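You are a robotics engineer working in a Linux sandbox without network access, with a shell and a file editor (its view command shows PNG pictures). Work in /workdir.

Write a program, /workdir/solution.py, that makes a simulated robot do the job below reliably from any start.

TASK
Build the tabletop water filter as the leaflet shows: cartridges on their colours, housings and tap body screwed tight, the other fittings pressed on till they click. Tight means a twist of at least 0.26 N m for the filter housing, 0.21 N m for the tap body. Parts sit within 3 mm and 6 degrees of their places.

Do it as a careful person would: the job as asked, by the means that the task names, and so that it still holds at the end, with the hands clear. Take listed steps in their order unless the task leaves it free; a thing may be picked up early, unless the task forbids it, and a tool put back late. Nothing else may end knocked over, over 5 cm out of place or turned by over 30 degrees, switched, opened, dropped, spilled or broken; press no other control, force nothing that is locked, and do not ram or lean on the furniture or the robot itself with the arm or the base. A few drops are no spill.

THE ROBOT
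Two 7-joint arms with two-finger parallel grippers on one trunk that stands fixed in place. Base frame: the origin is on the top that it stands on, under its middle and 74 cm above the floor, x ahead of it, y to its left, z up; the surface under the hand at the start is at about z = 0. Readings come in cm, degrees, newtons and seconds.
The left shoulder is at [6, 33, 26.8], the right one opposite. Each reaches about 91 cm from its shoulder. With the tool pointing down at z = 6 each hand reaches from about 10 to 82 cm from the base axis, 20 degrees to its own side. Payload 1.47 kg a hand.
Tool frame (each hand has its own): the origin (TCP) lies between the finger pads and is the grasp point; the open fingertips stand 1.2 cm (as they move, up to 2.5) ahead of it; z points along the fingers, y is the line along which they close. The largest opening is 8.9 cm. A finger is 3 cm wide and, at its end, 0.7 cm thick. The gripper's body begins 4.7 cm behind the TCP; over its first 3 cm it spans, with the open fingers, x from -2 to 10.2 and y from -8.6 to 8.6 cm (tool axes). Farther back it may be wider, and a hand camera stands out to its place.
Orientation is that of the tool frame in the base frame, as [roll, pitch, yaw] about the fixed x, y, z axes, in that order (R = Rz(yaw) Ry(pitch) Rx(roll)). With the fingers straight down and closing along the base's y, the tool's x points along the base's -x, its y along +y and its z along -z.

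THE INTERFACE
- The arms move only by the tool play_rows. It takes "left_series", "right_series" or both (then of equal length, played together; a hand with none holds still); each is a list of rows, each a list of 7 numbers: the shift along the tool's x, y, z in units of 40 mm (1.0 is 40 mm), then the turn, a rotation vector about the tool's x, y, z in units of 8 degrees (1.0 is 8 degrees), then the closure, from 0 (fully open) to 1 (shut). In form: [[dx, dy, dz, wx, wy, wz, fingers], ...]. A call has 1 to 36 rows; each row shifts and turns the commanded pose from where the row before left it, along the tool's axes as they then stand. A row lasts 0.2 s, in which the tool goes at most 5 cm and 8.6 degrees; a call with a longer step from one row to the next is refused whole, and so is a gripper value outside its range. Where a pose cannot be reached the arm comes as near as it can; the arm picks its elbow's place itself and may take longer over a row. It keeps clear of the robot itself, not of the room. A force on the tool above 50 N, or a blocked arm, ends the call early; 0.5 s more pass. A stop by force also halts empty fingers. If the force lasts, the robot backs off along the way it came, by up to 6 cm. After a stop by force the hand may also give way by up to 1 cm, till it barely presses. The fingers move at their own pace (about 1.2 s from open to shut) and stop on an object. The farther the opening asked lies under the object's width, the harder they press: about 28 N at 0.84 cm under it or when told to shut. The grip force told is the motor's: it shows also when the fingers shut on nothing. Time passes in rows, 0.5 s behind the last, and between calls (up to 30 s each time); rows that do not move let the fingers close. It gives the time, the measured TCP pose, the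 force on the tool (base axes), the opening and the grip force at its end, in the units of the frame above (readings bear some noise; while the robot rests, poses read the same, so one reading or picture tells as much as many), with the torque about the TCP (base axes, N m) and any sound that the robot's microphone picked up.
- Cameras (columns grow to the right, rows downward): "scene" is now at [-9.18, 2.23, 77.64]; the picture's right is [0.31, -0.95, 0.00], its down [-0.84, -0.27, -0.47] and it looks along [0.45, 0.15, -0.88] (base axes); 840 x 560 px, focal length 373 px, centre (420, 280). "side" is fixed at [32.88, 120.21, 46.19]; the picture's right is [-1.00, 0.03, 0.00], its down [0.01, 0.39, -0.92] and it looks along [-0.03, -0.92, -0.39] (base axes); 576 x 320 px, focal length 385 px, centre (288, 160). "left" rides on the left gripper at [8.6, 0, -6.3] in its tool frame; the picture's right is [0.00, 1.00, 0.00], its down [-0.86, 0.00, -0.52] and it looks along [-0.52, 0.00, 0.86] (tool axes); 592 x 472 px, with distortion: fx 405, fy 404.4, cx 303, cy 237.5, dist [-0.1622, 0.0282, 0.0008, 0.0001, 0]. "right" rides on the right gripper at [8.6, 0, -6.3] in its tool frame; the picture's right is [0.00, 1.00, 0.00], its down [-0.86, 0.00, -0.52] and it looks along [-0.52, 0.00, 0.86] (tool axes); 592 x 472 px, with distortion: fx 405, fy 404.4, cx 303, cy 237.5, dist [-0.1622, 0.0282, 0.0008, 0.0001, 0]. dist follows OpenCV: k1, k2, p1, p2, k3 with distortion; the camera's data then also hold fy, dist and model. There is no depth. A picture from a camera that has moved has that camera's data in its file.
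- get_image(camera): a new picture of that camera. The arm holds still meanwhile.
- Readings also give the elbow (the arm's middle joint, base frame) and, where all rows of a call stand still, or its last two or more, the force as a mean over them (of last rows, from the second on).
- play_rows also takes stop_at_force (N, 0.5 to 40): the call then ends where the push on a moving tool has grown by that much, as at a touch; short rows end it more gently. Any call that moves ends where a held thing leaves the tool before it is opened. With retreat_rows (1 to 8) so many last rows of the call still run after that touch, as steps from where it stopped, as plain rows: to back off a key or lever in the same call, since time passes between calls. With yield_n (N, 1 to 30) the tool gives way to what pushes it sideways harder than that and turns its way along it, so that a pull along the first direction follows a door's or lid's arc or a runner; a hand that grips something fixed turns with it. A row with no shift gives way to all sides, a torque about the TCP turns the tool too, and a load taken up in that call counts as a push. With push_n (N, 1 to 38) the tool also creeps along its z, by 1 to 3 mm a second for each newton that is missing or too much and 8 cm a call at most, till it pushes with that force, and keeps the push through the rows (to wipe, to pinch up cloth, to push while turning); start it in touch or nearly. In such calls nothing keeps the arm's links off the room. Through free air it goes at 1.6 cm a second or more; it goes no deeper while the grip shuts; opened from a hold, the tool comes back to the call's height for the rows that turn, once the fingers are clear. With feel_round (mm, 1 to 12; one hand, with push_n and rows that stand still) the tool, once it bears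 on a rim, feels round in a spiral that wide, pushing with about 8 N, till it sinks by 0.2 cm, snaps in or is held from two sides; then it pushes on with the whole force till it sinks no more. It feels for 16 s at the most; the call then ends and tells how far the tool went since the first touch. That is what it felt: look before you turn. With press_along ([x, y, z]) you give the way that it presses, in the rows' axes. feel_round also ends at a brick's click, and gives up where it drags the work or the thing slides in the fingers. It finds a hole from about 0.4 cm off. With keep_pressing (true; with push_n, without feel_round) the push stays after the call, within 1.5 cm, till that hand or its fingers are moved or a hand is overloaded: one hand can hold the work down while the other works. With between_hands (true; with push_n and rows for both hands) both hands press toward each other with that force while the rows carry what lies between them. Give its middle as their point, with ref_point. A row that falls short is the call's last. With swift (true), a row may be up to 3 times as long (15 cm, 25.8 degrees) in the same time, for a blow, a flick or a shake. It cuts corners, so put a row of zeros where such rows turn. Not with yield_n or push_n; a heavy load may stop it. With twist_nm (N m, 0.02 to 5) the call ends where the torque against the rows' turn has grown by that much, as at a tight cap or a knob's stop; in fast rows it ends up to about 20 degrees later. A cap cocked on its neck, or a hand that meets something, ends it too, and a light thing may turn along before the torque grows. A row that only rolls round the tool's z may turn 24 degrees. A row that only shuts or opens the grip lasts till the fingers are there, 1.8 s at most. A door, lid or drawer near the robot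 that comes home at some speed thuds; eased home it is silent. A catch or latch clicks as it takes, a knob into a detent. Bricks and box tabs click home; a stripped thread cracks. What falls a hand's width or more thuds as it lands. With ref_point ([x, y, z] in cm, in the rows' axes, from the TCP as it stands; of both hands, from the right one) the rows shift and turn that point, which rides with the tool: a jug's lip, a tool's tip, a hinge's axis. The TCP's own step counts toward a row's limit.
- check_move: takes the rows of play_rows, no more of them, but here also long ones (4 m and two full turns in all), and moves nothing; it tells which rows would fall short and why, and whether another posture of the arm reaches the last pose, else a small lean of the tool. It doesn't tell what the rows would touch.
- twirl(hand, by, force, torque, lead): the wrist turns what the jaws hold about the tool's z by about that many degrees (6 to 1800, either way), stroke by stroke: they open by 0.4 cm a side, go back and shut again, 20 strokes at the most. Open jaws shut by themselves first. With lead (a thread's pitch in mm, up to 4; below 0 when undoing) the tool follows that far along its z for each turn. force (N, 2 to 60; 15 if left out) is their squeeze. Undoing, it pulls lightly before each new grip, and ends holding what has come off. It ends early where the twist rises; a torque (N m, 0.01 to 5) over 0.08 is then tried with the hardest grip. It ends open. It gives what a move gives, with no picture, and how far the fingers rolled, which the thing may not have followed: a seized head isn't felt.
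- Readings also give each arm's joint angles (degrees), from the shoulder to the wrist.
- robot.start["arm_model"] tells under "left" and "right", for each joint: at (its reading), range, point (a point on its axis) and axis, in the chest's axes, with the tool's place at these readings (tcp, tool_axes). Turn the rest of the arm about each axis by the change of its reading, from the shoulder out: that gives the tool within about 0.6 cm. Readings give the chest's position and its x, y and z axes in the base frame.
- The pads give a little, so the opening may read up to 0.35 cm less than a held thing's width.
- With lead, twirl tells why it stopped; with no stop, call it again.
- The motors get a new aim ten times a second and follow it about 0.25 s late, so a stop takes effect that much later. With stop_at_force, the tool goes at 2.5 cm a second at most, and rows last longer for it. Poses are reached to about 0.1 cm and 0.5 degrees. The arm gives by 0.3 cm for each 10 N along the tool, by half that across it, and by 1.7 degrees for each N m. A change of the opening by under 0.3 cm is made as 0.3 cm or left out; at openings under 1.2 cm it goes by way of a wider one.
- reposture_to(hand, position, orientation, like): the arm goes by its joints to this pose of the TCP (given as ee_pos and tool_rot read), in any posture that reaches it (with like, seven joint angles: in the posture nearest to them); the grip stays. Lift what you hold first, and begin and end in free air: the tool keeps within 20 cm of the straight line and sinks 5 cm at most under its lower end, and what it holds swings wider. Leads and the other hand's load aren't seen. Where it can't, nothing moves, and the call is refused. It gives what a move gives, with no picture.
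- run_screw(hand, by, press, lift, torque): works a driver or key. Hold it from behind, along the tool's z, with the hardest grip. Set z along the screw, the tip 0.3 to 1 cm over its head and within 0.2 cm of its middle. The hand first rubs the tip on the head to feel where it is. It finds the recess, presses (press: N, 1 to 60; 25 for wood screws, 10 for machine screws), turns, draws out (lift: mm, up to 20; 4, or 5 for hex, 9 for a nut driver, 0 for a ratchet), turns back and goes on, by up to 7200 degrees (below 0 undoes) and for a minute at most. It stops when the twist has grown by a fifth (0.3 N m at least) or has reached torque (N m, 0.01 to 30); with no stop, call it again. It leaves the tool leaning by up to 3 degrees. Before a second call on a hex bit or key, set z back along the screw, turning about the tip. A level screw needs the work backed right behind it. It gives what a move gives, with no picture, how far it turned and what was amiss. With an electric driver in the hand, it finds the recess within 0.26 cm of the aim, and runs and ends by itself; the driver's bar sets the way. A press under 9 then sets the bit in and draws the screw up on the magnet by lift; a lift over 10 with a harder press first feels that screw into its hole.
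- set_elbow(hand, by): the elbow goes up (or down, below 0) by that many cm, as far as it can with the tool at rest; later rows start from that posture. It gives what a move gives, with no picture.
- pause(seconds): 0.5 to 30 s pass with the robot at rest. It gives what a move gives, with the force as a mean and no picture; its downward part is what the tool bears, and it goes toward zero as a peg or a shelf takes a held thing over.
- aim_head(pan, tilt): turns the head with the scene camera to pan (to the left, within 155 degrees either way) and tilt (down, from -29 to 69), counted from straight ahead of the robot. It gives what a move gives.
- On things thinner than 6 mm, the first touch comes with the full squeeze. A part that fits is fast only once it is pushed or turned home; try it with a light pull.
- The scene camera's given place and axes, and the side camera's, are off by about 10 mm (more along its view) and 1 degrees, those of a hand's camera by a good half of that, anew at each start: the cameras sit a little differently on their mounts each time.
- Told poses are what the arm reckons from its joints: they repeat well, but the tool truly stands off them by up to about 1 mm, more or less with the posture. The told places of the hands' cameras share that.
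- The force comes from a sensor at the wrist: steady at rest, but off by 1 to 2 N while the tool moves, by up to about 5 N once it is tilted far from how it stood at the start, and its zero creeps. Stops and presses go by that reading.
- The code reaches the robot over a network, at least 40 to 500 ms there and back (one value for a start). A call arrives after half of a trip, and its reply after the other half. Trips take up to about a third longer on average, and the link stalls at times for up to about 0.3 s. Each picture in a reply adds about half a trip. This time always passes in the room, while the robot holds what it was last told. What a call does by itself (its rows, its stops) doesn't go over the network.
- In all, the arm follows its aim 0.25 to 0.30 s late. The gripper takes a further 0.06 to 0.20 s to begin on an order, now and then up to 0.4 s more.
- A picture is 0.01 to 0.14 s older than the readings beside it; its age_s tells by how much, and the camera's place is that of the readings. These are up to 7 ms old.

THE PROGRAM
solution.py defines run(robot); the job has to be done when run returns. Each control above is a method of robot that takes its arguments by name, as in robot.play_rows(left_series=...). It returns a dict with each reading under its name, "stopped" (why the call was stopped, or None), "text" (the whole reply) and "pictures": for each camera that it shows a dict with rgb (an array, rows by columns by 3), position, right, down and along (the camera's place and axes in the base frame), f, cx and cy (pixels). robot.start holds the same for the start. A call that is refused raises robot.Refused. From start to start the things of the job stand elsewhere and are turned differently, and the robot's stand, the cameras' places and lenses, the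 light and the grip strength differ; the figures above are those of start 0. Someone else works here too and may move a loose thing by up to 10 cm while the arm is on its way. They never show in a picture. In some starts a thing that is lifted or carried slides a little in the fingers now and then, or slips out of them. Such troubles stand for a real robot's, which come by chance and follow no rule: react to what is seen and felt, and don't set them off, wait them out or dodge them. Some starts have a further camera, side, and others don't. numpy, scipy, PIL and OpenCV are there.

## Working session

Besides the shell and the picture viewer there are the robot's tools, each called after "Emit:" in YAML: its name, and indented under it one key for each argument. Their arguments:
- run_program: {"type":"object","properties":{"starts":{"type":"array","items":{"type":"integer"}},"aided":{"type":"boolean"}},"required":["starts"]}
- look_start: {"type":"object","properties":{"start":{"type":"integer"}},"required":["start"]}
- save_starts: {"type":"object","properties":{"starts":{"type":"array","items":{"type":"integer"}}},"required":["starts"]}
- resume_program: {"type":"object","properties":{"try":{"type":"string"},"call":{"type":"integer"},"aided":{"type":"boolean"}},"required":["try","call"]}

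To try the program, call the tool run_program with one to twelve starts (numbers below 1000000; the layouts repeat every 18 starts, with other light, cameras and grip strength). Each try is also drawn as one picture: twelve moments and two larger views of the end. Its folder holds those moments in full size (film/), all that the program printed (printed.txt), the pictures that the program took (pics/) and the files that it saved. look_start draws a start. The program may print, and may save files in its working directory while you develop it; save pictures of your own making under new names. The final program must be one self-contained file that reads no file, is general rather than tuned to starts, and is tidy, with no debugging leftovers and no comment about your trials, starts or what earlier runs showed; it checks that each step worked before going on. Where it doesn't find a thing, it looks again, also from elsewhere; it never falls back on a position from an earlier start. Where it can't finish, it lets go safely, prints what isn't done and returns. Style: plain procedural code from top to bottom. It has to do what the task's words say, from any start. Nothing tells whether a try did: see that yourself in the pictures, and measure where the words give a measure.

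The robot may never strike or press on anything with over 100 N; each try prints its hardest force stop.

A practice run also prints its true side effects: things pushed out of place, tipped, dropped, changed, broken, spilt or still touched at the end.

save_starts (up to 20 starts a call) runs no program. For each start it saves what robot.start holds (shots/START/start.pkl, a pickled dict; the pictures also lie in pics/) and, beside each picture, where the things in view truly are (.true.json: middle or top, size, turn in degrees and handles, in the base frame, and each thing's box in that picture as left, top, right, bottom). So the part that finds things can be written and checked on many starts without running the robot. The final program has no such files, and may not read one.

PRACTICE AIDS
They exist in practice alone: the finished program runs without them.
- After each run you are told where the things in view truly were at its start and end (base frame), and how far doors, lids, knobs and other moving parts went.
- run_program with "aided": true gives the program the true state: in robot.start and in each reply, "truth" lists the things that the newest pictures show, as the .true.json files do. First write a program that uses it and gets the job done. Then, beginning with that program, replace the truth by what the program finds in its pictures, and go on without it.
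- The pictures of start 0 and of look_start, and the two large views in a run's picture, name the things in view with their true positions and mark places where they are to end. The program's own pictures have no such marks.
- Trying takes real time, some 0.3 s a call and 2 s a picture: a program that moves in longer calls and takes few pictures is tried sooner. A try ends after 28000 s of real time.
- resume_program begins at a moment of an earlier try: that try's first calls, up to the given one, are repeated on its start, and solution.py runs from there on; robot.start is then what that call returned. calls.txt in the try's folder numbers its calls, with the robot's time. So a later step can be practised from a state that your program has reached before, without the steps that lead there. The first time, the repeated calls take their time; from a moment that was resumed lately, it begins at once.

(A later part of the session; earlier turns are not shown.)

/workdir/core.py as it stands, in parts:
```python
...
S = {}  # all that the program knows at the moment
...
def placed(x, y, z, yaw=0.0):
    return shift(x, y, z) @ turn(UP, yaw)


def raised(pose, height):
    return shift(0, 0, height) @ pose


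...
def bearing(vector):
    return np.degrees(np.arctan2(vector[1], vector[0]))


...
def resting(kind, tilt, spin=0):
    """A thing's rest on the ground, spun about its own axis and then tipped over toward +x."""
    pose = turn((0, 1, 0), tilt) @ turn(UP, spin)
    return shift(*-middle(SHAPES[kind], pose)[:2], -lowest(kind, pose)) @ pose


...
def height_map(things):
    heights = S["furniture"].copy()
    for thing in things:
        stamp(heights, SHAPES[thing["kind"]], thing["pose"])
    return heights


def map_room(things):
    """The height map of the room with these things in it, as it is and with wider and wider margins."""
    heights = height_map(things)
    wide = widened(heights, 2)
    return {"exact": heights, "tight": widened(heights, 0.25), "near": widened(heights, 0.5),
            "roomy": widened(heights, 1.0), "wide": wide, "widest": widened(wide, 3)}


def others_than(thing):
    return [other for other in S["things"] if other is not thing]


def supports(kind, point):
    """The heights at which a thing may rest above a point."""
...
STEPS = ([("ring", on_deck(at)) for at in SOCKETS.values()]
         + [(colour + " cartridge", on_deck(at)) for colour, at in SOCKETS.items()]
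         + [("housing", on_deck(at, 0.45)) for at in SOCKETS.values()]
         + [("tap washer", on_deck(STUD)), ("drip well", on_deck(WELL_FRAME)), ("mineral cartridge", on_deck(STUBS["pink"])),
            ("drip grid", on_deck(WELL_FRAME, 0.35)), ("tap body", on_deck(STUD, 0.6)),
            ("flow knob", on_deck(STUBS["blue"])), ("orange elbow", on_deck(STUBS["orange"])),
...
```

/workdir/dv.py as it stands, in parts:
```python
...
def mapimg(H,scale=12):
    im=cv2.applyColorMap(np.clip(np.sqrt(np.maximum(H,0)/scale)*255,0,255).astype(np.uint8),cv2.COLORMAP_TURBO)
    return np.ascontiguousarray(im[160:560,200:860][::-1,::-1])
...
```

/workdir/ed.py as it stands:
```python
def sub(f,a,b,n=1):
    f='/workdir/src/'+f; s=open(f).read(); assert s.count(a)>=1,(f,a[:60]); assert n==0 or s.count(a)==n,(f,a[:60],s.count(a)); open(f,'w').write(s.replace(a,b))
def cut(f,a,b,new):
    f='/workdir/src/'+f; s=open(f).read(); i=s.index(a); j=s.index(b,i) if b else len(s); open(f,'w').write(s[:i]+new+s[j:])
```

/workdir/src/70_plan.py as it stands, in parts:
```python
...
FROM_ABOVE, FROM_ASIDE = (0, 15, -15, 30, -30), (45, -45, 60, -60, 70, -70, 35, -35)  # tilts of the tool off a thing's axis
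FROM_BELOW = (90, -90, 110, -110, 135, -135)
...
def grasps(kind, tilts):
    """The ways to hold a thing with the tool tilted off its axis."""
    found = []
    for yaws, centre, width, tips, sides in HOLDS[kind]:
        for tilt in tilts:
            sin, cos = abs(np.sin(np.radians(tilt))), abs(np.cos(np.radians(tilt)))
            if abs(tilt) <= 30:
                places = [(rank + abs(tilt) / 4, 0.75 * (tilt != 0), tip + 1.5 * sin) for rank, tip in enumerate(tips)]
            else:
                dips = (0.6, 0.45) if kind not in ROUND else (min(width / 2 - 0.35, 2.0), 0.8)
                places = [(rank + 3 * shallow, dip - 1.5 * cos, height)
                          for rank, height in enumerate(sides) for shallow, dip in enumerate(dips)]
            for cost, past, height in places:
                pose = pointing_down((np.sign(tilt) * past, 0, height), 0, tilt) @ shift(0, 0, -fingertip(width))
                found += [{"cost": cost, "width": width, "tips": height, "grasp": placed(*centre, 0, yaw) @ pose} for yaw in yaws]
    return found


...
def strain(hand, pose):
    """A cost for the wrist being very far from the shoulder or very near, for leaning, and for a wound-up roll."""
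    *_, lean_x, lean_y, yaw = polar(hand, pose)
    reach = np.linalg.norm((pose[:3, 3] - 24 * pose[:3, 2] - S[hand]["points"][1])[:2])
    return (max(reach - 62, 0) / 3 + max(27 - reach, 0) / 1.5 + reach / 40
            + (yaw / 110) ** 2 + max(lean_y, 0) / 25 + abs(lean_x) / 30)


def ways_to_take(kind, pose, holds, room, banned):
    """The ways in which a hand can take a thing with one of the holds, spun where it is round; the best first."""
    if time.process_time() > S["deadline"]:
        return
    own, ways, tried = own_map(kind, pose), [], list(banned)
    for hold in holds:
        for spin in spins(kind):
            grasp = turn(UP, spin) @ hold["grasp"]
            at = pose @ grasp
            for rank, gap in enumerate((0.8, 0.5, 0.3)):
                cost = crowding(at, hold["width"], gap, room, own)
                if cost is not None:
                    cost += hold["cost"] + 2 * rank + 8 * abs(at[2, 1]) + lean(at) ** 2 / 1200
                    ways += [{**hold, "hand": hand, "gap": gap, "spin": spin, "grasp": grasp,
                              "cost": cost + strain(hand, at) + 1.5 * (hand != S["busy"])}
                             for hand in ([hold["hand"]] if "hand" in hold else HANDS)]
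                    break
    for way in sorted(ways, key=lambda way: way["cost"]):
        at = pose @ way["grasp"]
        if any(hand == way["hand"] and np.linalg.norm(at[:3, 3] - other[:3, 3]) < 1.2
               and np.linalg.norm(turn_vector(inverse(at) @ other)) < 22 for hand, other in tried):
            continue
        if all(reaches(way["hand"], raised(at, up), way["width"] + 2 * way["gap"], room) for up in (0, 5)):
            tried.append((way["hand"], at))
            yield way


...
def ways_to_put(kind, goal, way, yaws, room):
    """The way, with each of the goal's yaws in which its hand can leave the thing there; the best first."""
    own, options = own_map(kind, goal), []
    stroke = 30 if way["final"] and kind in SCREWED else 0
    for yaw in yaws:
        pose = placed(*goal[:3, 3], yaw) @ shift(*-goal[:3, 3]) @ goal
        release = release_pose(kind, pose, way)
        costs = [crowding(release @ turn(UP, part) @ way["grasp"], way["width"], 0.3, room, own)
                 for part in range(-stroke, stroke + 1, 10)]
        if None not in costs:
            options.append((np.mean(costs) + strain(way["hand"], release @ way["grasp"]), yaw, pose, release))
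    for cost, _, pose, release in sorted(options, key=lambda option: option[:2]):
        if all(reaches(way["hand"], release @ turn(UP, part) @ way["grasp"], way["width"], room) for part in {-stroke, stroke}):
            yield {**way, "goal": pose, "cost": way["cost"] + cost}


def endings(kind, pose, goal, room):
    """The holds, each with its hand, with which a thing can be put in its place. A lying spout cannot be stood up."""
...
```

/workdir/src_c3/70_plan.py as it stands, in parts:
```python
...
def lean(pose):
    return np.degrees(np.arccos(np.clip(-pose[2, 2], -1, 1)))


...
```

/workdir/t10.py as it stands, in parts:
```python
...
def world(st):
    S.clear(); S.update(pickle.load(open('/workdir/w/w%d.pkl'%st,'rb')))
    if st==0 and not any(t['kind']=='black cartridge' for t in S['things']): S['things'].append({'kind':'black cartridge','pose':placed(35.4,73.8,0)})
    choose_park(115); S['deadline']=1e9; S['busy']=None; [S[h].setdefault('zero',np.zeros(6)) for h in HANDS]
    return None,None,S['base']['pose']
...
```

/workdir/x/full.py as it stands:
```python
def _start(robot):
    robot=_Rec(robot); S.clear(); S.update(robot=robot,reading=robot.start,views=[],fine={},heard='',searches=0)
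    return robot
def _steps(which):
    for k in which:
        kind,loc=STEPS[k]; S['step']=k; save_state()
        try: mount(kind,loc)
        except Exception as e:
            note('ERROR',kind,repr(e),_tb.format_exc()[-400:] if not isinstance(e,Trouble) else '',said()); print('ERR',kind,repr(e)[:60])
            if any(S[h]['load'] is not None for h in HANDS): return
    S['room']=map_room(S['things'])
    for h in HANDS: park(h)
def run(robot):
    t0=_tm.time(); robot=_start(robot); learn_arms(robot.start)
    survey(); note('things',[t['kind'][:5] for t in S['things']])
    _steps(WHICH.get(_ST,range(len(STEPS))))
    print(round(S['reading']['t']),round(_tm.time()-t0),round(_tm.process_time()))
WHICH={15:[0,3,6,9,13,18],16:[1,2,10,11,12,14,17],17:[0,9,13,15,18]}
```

```bash
cd /workdir; python3 - <<'E'
from ed import *
sub('70_plan.py','''                found += [{"cost": cost, "width": width,''','''                found += [{"cost": cost, "width": width,''')
sub('70_plan.py','''            options.append((np.mean(costs) + strain(way["hand"], release @ way["grasp"]), yaw, pose, release))''','''            options.append((np.mean(costs) + strain(way["hand"], release @ way["grasp"]), yaw, pose, release))''')
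sub('70_plan.py','''    return (max(reach - 62, 0) / 3 + max(27 - reach, 0) / 1.5 + reach / 40
            + (yaw / 110) ** 2 + max(lean_y, 0) / 25 + abs(lean_x) / 30)''','''    return (max(reach - 62, 0) / 3 + max(27 - reach, 0) / 1.5 + reach / 40
            + (yaw / 110) ** 2 + max(lean_y, 0) / 25 + abs(lean_x) / 30 + lean(pose) ** 2 / 1200)''')
sub('70_plan.py',''' + 8 * abs(at[2, 1]) + lean(at) ** 2 / 1200''',''' + 8 * abs(at[2, 1])''')
E
python3 build.py x/full.py
cat > t29.py <<'E'
from t10 import *
kind='spout'; st=int(sys.argv[1]); L,V,b=world(st); k=18
for kk,loc in STEPS[:k]:
    t=[t for t in S['things'] if t['kind']==kk and not t.get('mounted')][0]; t.update(pose=b@loc,mounted=True)
t=[t for t in S['things'] if t['kind']==kind][0]; print(t['pose'][:3,3],b[:3,3],bearing(b[:3,0]))
room=map_room(others_than(t)); ims=[]
for x,y,yaw,sp in eval(sys.argv[2]):
    pose=placed(x,y,0,yaw)@resting(kind,93,sp); pose=raised(pose,supports(kind,np.r_[x,y,0])[0]); t['pose']=pose
    ends=endings(kind,pose,b@STEPS[k][1],room); print('ends',len(ends),{(e['hand'][0],round(lean(e['grasp'])),round(bearing(e['grasp'][:3,2]))) for e in ends})
    ways=list(islice(ways_to_take(kind,pose,grasps(kind,FROM_ASIDE+FROM_BELOW),room,[]),8)); print('takes',[(w['hand'][0],round(lean(pose@w['grasp']))) for w in ways])
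    ims.append(mapimg(height_map(S['things'])))
cv2.imwrite('v/a.png',np.vstack(ims))
E
python3 t29.py 3 "[(47,-65,-49,91),(44,-70,-134,-91),(56,-60,-56,-91)]"
```

```text
[ 45.21 -56.99   0.53] [ 33.12 -20.21   0.01] -91.54637194998297
ends 8 {('r', 45, -90), ('r', 35, -90)}
takes []
ends 8 {('r', 45, -90), ('r', 35, -90)}
takes [('r', 3), ('r', 3), ('r', 33), ('r', 33)]
ends 8 {('r', 45, -90), ('r', 35, -90)}
takes []
```

View /workdir/v/a.png

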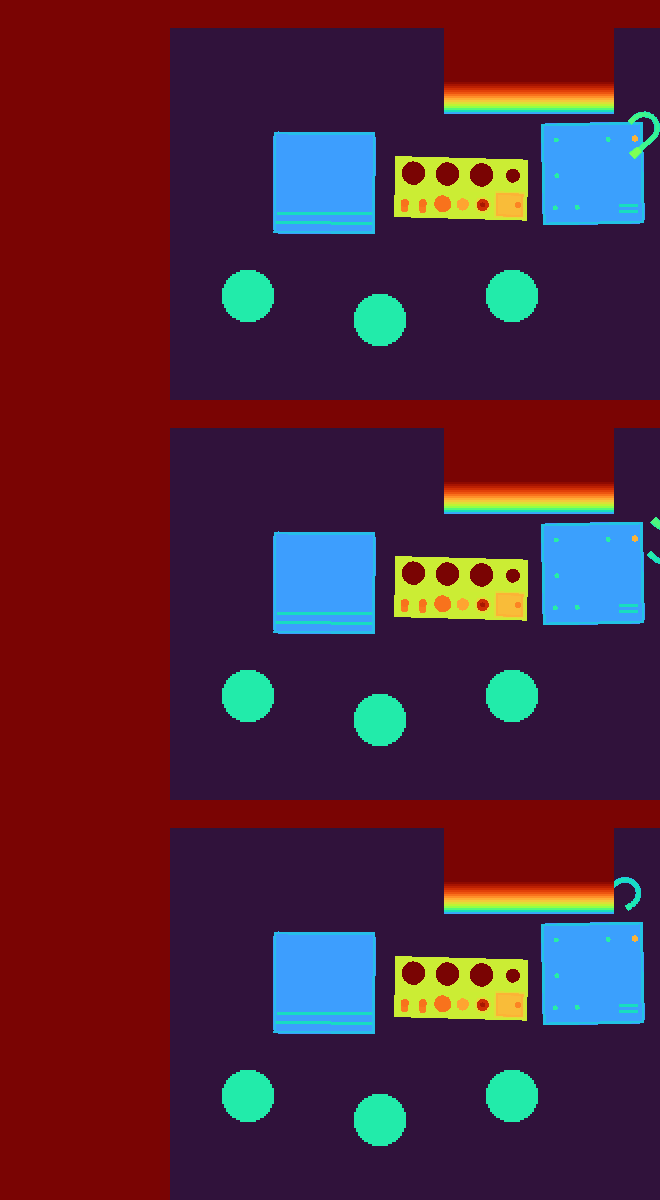

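```bash
cd /workdir && ls && wc -l src/*.py dev.py x/full.py
```

```text
__pycache__
build.py
c6.pkl
cal1.pkl
cal1.py
cl.sh
core.py
dev.py
dv.py
ed.py
fake.py
kin0.py
lg.py
lib0.py
m1.pkl
m1.py
m10.py
m11.py
m2.pkl
m2.py
m3.py
m4.py
m5.py
m6.py
m7.py
m8.py
m9.pkl
m9.py
mkw.py
mont.py
ortho.py
ov.py
pics
runs
shots
solution.py
src
src_c3
src_c6
src_c7
start0
t1.py
t10.py
t11.py
t12.py
t13.py
t14.py
t15.py
t16.py
t17.py
t18.py
t19.py
t2.py
t20.py
t21.py
t22.py
t23.py
t24.py
t25.py
t26.py
t27.py
t28.py
t29.py
t3.py
t4.py
t5.py
t6.py
t7.py
t8.py
t9.py
u.py
v
vis0.py
w
x
    96 src/10_head.py
   152 src/20_arm.py
   243 src/30_move.py
   141 src/40_shapes.py
   243 src/50_see.py
   187 src/60_find.py
   126 src/65_room.py
   262 src/70_plan.py
    93 src/75_survey.py
   303 src/80_handle.py
    98 src/90_job.py
    38 dev.py
    18 x/full.py
  2000 total
```

```bash
cd /workdir && cat src/10_head.py src/20_arm.py src/30_move.py
```

```text
"""Builds the tabletop water filter as its leaflet shows.

Lengths are in cm and angles in degrees. Poses are 4 x 4 matrices in the robot's base frame.
"""
import time
from functools import lru_cache
from itertools import islice, pairwise, product

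import cv2
import numpy as np
from scipy.spatial.transform import Rotation

HANDS = ("left", "right")
SIDE = {"left": 1, "right": -1}
OTHER = {"left": "right", "right": "left"}
FULL_OPEN = 8.89
UP = np.array([0.0, 0.0, 1.0])

S = {}  # all that the program knows at the moment


class Trouble(Exception):
    """A step did not work."""


class Moved(Exception):
    """A thing was seen to lie otherwise than was thought."""


class Lost(Exception):
    """A thing is neither in the fingers nor where it was."""


# ---------------------------------------------------------------- poses

def turn(axis, degrees):
    """The pose that turns about an axis through the origin."""
    x, y, z = np.asarray(axis, float) / np.linalg.norm(axis)
    k = np.array([[0, -z, y], [z, 0, -x], [-y, x, 0]])
    pose = np.eye(4)
    pose[:3, :3] += np.sin(np.radians(degrees)) * k + (1 - np.cos(np.radians(degrees))) * k @ k
    return pose


def shift(x, y, z):
    pose = np.eye(4)
    pose[:3, 3] = x, y, z
    return pose


def placed(x, y, z, yaw=0.0):
    return shift(x, y, z) @ turn(UP, yaw)


def raised(pose, height):
    return shift(0, 0, height) @ pose


def inverse(pose):
    back = np.eye(4)
    back[:3, :3] = pose[:3, :3].T
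    back[:3, 3] = -pose[:3, :3].T @ pose[:3, 3]
    return back


def carry(pose, points):
    return points @ pose[:3, :3].T + pose[:3, 3]


def nudged(pose, change):
    """The pose shifted by change[:3] and turned by the rotation vector change[3:], in its own axes."""
    step = shift(*change[:3])
    step[:3, :3] = cv2.Rodrigues(np.radians(np.asarray(change[3:], float)))[0]
    return pose @ step


def turn_vector(matrix):
    return np.degrees(cv2.Rodrigues(np.ascontiguousarray(matrix[:3, :3]))[0].ravel())


def wrap(degrees):
    return (degrees + 180) % 360 - 180


def bearing(vector):
    return np.degrees(np.arctan2(vector[1], vector[0]))


def heading(degrees):
    return np.array([np.cos(np.radians(degrees)), np.sin(np.radians(degrees)), 0.0])


def pointing_down(point, yaw, tilt=0.0):
    """A tool pose with the camera's side toward yaw; tilt lifts that side."""
    return placed(*point, yaw) @ turn((0, 1, 0), -tilt) @ np.diag([1.0, -1.0, -1.0, 1.0])


# ---------------------------------------------------------------- the robot's shape

def read_pose(hand):
    pose = shift(*S["reading"][hand + "_ee_pos"])
    pose[:3, :3] = Rotation.from_euler("xyz", S["reading"][hand + "_tool_rot"], degrees=True).as_matrix()
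    return pose


def tool(hand):
    """The tool's pose: by the newest picture if nothing has moved since, or else as read."""
    return S["fine"][hand] if hand in S["fine"] else read_pose(hand)


def joints(hand):
    return np.array(S["reading"][hand + "_joint angles"], float)


def opening(hand):
    return S["reading"][hand + "_opening"]


def felt(hand):
    """The force and the torque on the tool, beyond what was read when it was last tared."""
    return np.r_[S["reading"][hand + "_contact_force"], S["reading"][hand + "_torque"]] - S[hand]["zero"]


def tare(hand):
    S[hand]["zero"] = S[hand]["zero"] + felt(hand)


def fingertip(width):
    """How far the fingertips stand ahead of the TCP at this opening."""
    return np.sqrt(5.5 ** 2 - (width / 2 - 0.9) ** 2) - 3.0


def learn_arms(start):
    for hand in HANDS:
        model = start["arm_model"][hand]
        chest = np.array(start["chest position"], float)
        axes = np.array(model["axis"], float)
        axes /= np.linalg.norm(axes, axis=1)[:, None]
        rest = shift(*(model["tcp"] + chest))
        rest[:3, :3] = Rotation.from_matrix(np.array(model["tool_axes"]).T).as_matrix()
        cross = np.array([[[0, -z, y], [z, 0, -x], [-y, x, 0]] for x, y, z in axes])
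        S[hand] = {"at": np.array(model["at"]), "range": np.array(model["range"]), "rest": rest,
                   "points": np.array(model["point"]) + chest, "axes": axes, "cross": cross,
                   "grip": FULL_OPEN, "load": None, "zero": np.zeros(6), "mount": MOUNT, "bias": np.eye(4),
                   "finger margin": 90, "white": np.array([1.03, 1, 0.96], np.float32)}
    choose_park(PARKS[0])


def forward(hand, angles):
    """The tool's pose and each joint's point and axis at these joint angles."""
    arm = S[hand]
    change = np.radians(angles - arm["at"])[:, None, None]
    turns = np.eye(3) + np.sin(change) * arm["cross"] + (1 - np.cos(change)) * (arm["cross"] @ arm["cross"])
    steps = np.zeros((7, 4, 4))
    steps[:, :3, :3], steps[:, 3, 3] = turns, 1
    steps[:, :3, 3] = arm["points"] - np.einsum("nij,nj->ni", turns, arm["points"])
    for k in range(1, 7):
        steps[k] = steps[k - 1] @ steps[k]
    points = np.einsum("nij,nj->ni", steps[:, :3, :3], arm["points"]) + steps[:, :3, 3]
    return steps[6] @ arm["rest"], points, np.einsum("nij,nj->ni", steps[:, :3, :3], arm["axes"])


def solve(hand, angles, goal, rounds=6):
    """The joint angles nearest to the given ones that reach the goal, or None."""
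    for _ in range(rounds):
        pose, points, axes = forward(hand, angles)
        miss = np.r_[(goal[:3, 3] - pose[:3, 3]) / 30, np.radians(turn_vector(goal @ inverse(pose)))]
        size = np.linalg.norm(miss)
        if size < 0.004:
            return angles
        arms = (pose[:3, 3] - points) / 30
        sweep = axes[:, [1, 2, 0]] * arms[:, [2, 0, 1]] - axes[:, [2, 0, 1]] * arms[:, [1, 2, 0]]
        jacobian = np.hstack([sweep, axes])
        step = jacobian @ np.linalg.solve(jacobian.T @ jacobian + 5e-4 * np.eye(6), miss)
        angles = angles + np.degrees(step * min(1, 0.5 / np.abs(step).max()))
    return None


def joint_margin(hand, angles):
    low, high = S[hand]["range"].T
    return min((angles - low).min(), (high - angles).min())


def arm_balls(hand, angles):
    """Balls (x, y, z, radius) that hold the arm: 9 for column and shoulder, 7 to the elbow, 9 to the flange."""
    pose, points, axes = forward(hand, angles)
    shoulder, elbow, wrist = points[1], points[3], points[4]
    upper = (points[2] - shoulder) / np.linalg.norm(points[2] - shoulder)
    fore = axes[4] * np.sign(axes[4] @ (wrist - elbow))
    bulge = -SIDE[hand] * axes[1]
    balls = [(shoulder - UP * 24.8, 6.0), (shoulder - UP * 19, 5.0), (shoulder - UP * 14, 5.0),
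             (shoulder - UP * 9, 5.3), (shoulder - UP * 3, 5.5), (shoulder, 5.8),
             (shoulder + 7 * bulge, 6.0), (shoulder + 8 * bulge + 7 * upper, 5.5),
             (shoulder + 6 * bulge + 13 * upper, 5.5)]
    balls += [(shoulder + k * upper, 5.5) for k in (12, 18, 24)]
    balls += [(elbow + k * axes[3], 5.5) for k in (-5, 0, 5)] + [(wrist - 30 * fore, 5.5)]
    balls += [(wrist - k * fore, 5.0) for k in (24, 18, 12, 6, 0)]
    balls += [((wrist + pose[:3, 3] - 24.7 * pose[:3, 2]) / 2, 5.0)]
    balls += [(pose[:3, 3] - k * pose[:3, 2], 4.4) for k in (25, 20, 15)]
    return pose, np.array([[*centre, radius] for centre, radius in balls])


MAST = np.array([[0, 0, 2, 6.8], [0, 0, 6, 6.5], [0, 0, 10, 6.0], [5, 0, 10.5, 3.5]]
                + [[-0.15 * k, 0, 11 + k, 3.5] for k in range(5, 66, 5)], float)


@lru_cache(maxsize=200)
def gripper_points(width):
    """Points on the gripper's skin in the tool frame: those of the fingers, and those of the rest."""
    tip, half = fingertip(width), width / 2
    fingers = [(x, side * (half + out), tip - back)
               for back, thick in ((0, 0.7), (0.8, 1.45), (1.7, 1.45), (2.6, 1.45), (3.5, 1.45), (4.4, 1.45))
               for x in (-1.5, -0.75, 0, 0.75, 1.5) for out in (0, thick) for side in (-1, 1)]
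    swing = np.radians(54.15) - np.arcsin((half - 0.9) / 5.5)
    heel, knee = np.array([half + 1.45, tip - 4.4]), np.array([3.5 + 5.3 * np.cos(swing), 5.3 * np.sin(swing) - 8.95])
    rest = [(x, side * y, z) for part in np.linspace(1 / 6, 1, 6) for y, z in [heel + part * (knee - heel)]
            for x in np.array([-1, 0, 1]) * (1.5 if part < 0.7 else 0.9) for side in (-1, 1)]
    rest += [(x, y, -5.0) for x in (-1.8, 0, 1.8) for y in np.linspace(-5.2, 5.2, 7)]
    for z, wide, long in ((-7.7, 2.4, 5.4), (-9.5, 3.3, 5.2), (-12, 3.9, 4.6)):
        rest += [(wide * np.cos(a), long * np.sin(a), z) for a in np.radians(np.arange(0, 360, 22.5))]
    rest += [(x, y, z) for x, z in ((6.9, -5.9), (9.0, -4.65), (10.3, -6.7), (8.2, -8.0), (-5.5, -10.5), (-5.5, -14.5))
             for y in (-1.4, 0, 1.4)]
    rest += [(x, 0, z) for x, z in ((6.5, -9.5), (5.0, -11.0))]
    return np.array(fingers, float), np.array(rest, float)


def hand_points(width, load=None):
    return np.vstack(gripper_points(width) + (() if load is None else (load,)))


def standing_balls(hand, angles):
    """Balls round an arm that stands still, with its gripper."""
    pose, balls = arm_balls(hand, angles)
    spots = np.array([(0, 0, -9, 5), (0, 5, -5, 4), (0, -5, -5, 4), (0, 4, 0, 2.5), (0, -4, 0, 2.5), (9, 0, -7, 3)], float)
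    return np.vstack([balls, np.c_[carry(pose, spots[:, :3]), spots[:, 3]]])


def self_gap(hand, angles, points, others):
    """The least distance of the arm and the given tool points from the rest of the robot, and the arm's balls."""
    pose, balls = arm_balls(hand, angles)
    skin = carry(pose, points)
    fixed = np.vstack([others, balls[:12]])
    gap = (np.linalg.norm(skin[:, None] - fixed[:, :3], axis=2) - fixed[:, 3]).min()
    for moving, still in ((balls[9:], others), (balls[19:], balls[:9])):
        apart = np.linalg.norm(moving[:, None, :3] - still[:, :3], axis=2) - moving[:, 3:] - still[:, 3]
        gap = min(gap, apart.min())
    return gap, balls


# ---------------------------------------------------------------- moving

CELL, MAP_CORNER, MAP_SHAPE = 0.25, np.array([-60.0, -120.0]), (640, 960)
TRAVEL_HEIGHT = 12.5  # what travels stays above every loose thing
ROLL_LIMIT = 165  # of the last joint
PARKS = (115, 160)  # bearings at which an idle arm's shoulder bulges away from the middle of the table


def cells(points):
    index = ((points[..., :2] - MAP_CORNER) / CELL).astype(int)
    return np.clip(index[..., 0], 0, MAP_SHAPE[0] - 1), np.clip(index[..., 1], 0, MAP_SHAPE[1] - 1)


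def widened(heights, margin):
    size = 2 * int(round(margin / CELL)) + 1
    return cv2.dilate(heights, cv2.getStructuringElement(cv2.MORPH_ELLIPSE, (size, size)))


def headroom(heights, points):
    """How far the points stay above the height map at the least (over the last axis of a stack)."""
    return (points[..., 2] - heights[cells(points)]).min(axis=-1)


def polar(hand, pose):
    """A pose as bearing and distance from the shoulder, height, lean (two numbers) and yaw, both from the bearing."""
    offset = pose[:3, 3] - S[hand]["points"][1]
    local = turn(UP, -bearing(offset)) @ pose
    lean = np.cross(-UP, local[:3, 2])
    angle = np.degrees(np.arctan2(np.linalg.norm(lean), -local[2, 2]))
    lean *= angle / max(np.linalg.norm(lean), 1e-9)
    yaw = bearing((nudged(np.eye(4), np.r_[0, 0, 0, -lean]) @ local)[:3, 0])
    return np.array([bearing(offset), np.hypot(*offset[:2]), pose[2, 3], lean[0], lean[1], yaw])


def from_polar(hand, values):
    around, distance, height, lean_x, lean_y, yaw = values
    x, y, _ = S[hand]["points"][1] + distance * heading(around)
    return nudged(placed(x, y, height, around), (0, 0, 0, lean_x, lean_y, 0)) @ pointing_down((0, 0, 0), yaw)


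def rows_apart(start, goal, step=4.9):
    return max(np.linalg.norm((goal - start)[:3, 3]) / step, np.linalg.norm(turn_vector(inverse(start) @ goal)) / 8.4)


def line(start, goal, step=4.9):
    """Poses on the straight way to the goal, a row apart."""
    way, rotation = goal[:3, 3] - start[:3, 3], turn_vector(inverse(start) @ goal)
    count = int(rows_apart(start, goal, step)) + 1
    return [shift(*(way * k / count)) @ nudged(start, np.r_[0, 0, 0, rotation * k / count])
            for k in range(1, count + 1)]


def through(start, corners):
    """Poses on the straight ways from corner to corner, a row apart."""
    poses = [start]
    for corner in corners:
        if np.abs(corner - poses[-1]).max() > 1e-3:
            poses += line(poses[-1], corner)
    return poses[1:]


def roll_sense(hand):
    """1 where the last joint turns the tool about its z, -1 where against it."""
    return np.sign(S[hand]["axes"][6] @ S[hand]["rest"][:3, 2])


def lean(pose):
    return np.degrees(np.arccos(np.clip(-pose[2, 2], -1, 1)))


def posture(hand, pose):
    """The joint angles that put the tool at the pose with the elbow up, or None."""
    angles, place = np.array([0, 0, 0, 100.0, 0, 80, 0]), polar(hand, pose)
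    if place[1] > 84:
        return None
    home = polar(hand, forward(hand, angles)[0])
    angles[0] = np.sign(S[hand]["axes"][0][2]) * wrap(place[0] - home[0])
    angles[6] = roll_sense(hand) * home[5]
    for part in (0.5, 1):
        angles = solve(hand, angles, from_polar(hand, [place[0], *(home + part * (place - home))[1:5], 0]), 12)
        if angles is None:
            return None
    angles[6] = wrap(angles[6] + turn_vector(inverse(forward(hand, angles)[0]) @ pose)[2] * roll_sense(hand))
    return angles if abs(angles[6]) < ROLL_LIMIT else None


def is_clear(hand, angles, points, others, room):
    """Whether the arm keeps off its joints' ends, the rest of the robot and the room."""
    if angles is None or joint_margin(hand, angles) < 6:
        return False
    apart, balls = self_gap(hand, angles, points[::3], others)
    return apart > 1 and headroom(room["widest"], balls[12:, :3] - balls[12:, 3:] * UP) > 0.5


def follow(hand, angles, poses, points, others, room):
    """The joint angles after rows through the poses, or None where the arm cannot go or would touch something."""
    for pose in poses:
        angles = None if angles is None else solve(hand, angles, pose)
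        if not is_clear(hand, angles, points, others, room):
            return None
    return angles


def rest_of_robot(hand):
    return np.vstack([MAST, standing_balls(OTHER[hand], joints(OTHER[hand]))])


def lacking_height(pose, points, room, floor):
    """How far the tool has to be raised to be above the floor and well above all that is under it."""
    skin = carry(pose, points)
    return max(2.2 - headroom(room["wide"], skin), floor - skin[:, 2].min())


def exits(pose, points, room, extra):
    """The ways from a pose to the height of travel, as corners: straight up, or first back along a leaning tool."""
    up = raised(pose, max(1.5 - headroom(room["roomy"], carry(pose, points)), 0))
    back = line(up, up @ shift(0, 0, -11), 1)
    free = lean(pose) > 10 and all(headroom(room["roomy"], carry(spot, points)) > 0.5 for spot in back)
    return [way + [raised(way[-1], max(lacking_height(way[-1], points, room, TRAVEL_HEIGHT) + extra, 0))]
            for way in [[pose], [pose, up, back[-1]]][:1 + free]]


def sweep(stops, step):
    """Joint angles on the even way from stop to stop, at most step apart."""
    return [angles for first, last in pairwise(stops)
            for angles in np.linspace(first, last, int(np.abs((last - first) * (1, 1, 1, 1, 1, 1, 0.4)).max() / step) + 2)[1:]]


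def route(hand, start, angles, goal, points, room, others):
    """A free way to the goal: poses up, stops in joint angles, poses down, and the angles at its end; or None."""
    if np.linalg.norm((goal - start)[:2, 3]) < 6 and np.linalg.norm(turn_vector(inverse(start) @ goal)) < 35:
        level = line(raised(start, max(goal[2, 3] - start[2, 3], 0)), raised(goal, max(start[2, 3] - goal[2, 3], 0)), 1)
        lift = max(0.8 - min(headroom(room["near"], carry(pose, points)) for pose in level), 0)
        poses = through(start, [raised(start, level[0][2, 3] + lift - start[2, 3]), raised(level[-1], lift), goal])
        end = follow(hand, angles, poses, points, others, room)
        if end is not None:
            return poses, [], [], end
    for extra in (0.5, 5, 12):
        for out, into in product(exits(start, points, room, extra), exits(goal, points, room, extra)):
            up, down = through(start, out), through(into[-1], into[::-1])
            first, last = follow(hand, angles, up, points, others, room), posture(hand, into[-1])
            end = follow(hand, last, down, points, others, room)
            if first is None or end is None:
                continue
            for stops in ([first, last], [first, np.r_[first[0], last[1:]], last], [first, np.r_[last[0], first[1:]], last]):
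                if all(lacking_height(forward(hand, angles)[0], points, room, TRAVEL_HEIGHT) < 0.7
                       and is_clear(hand, angles, points, others, room) for angles in sweep(stops, 6)):
                    return up, stops, down, end
    return None


def command(name, **arguments):
    """Calls one of the robot's controls and keeps its readings."""
    try:
        S["reading"], S["fine"] = getattr(S["robot"], name)(**arguments), {}
    except S["robot"].Refused as refusal:
        raise Trouble("a move was refused: %s" % refusal) from None
    S["heard"] += str(S["reading"].get("heard") or "")
    if "left the tool" in (S["reading"].get("stopped") or ""):
        raise Lost("it has slipped out of the fingers")
    return S["reading"]


def rows_through(start, poses, width):
    rows = []
    for pose in poses:
        step = inverse(start) @ pose
        closure = np.clip(1 - width / FULL_OPEN, 0, 1)
        rows.append([float(value) for value in (*step[:3, 3] / 4, *turn_vector(step) / 8, closure)])
        start = pose
    return rows


def play(hand, poses, **options):
    """Takes the tool through the poses; returns why it stopped early, or None."""
    for first in range(0, len(poses), 34):
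        part = poses[first:first + 34]
        part = line(tool(hand), part[0], 4.98) + part[1:]
        reply = command("play_rows", **{hand + "_series": rows_through(tool(hand), part, S[hand]["grip"])}, **options)
        if reply["stopped"]:
            return reply["stopped"]
    return None


def go(hand, poses):
    stopped = poses and play(hand, poses + poses[-1:])
    if stopped or poses and np.linalg.norm(tool(hand)[:3, 3] - poses[-1][:3, 3]) > 0.6:
        raise Trouble("the %s hand did not get there: %s" % (hand, stopped))


def swing(hand, angles, pose):
    """Takes the arm by its joints to the pose, in the posture nearest to the angles."""
    rotation = Rotation.from_matrix(pose[:3, :3]).as_euler("xyz", degrees=True)
    if command("reposture_to", hand=hand, position=pose[:3, 3].tolist(), orientation=rotation.tolist(),
               like=angles.tolist())["stopped"]:
        raise Trouble("the %s arm was stopped" % hand)


def tool_points(hand):
    return hand_points(max(S[hand]["grip"], opening(hand)), S[hand]["load"])


def free_way(hand, goal):
    return route(hand, tool(hand), joints(hand), goal, tool_points(hand), S["room"], rest_of_robot(hand))


def park_pose(hand):
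    return from_polar(hand, [SIDE[hand] * S["park"], 42, 44, 0, 0, 0])


def choose_park(around):
    S["park"] = around
    for hand in HANDS:
        S[hand]["parked"] = posture(hand, park_pose(hand))


def travel(hand, goal, detour=True):
    """Takes the tool to the goal through free air: in rows if the posture stays good that way, or else by joints."""
    way = free_way(hand, goal)
    if way is None and detour:
        park(hand)
        way = free_way(hand, goal)
    if way is None:
        raise Trouble("no free way for the %s hand" % hand)
    up, stops, down, end = way
    corners = [tool(hand)] + up
    for pose, beyond in pairwise(forward(hand, angles)[0] for angles in sweep(stops, 1)):
        corners += [pose] if rows_apart(corners[-1], beyond) > 1 else []
    poses = through(tool(hand), corners + [forward(hand, last)[0] for last in stops[-1:]] + down)
    by_rows = follow(hand, joints(hand), poses, tool_points(hand), rest_of_robot(hand), S["room"])
    if not stops or by_rows is not None and np.abs(by_rows - end).max() < 20:
        return go(hand, poses)
    go(hand, up)
    for angles in sweep(stops, 80):
        swing(hand, angles, forward(hand, angles)[0])
    go(hand, down)


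def park(hand):
    """Takes the arm out of the way."""
    if np.linalg.norm(tool(hand)[:3, 3] - park_pose(hand)[:3, 3]) > 2:
        travel(hand, park_pose(hand), False)
```

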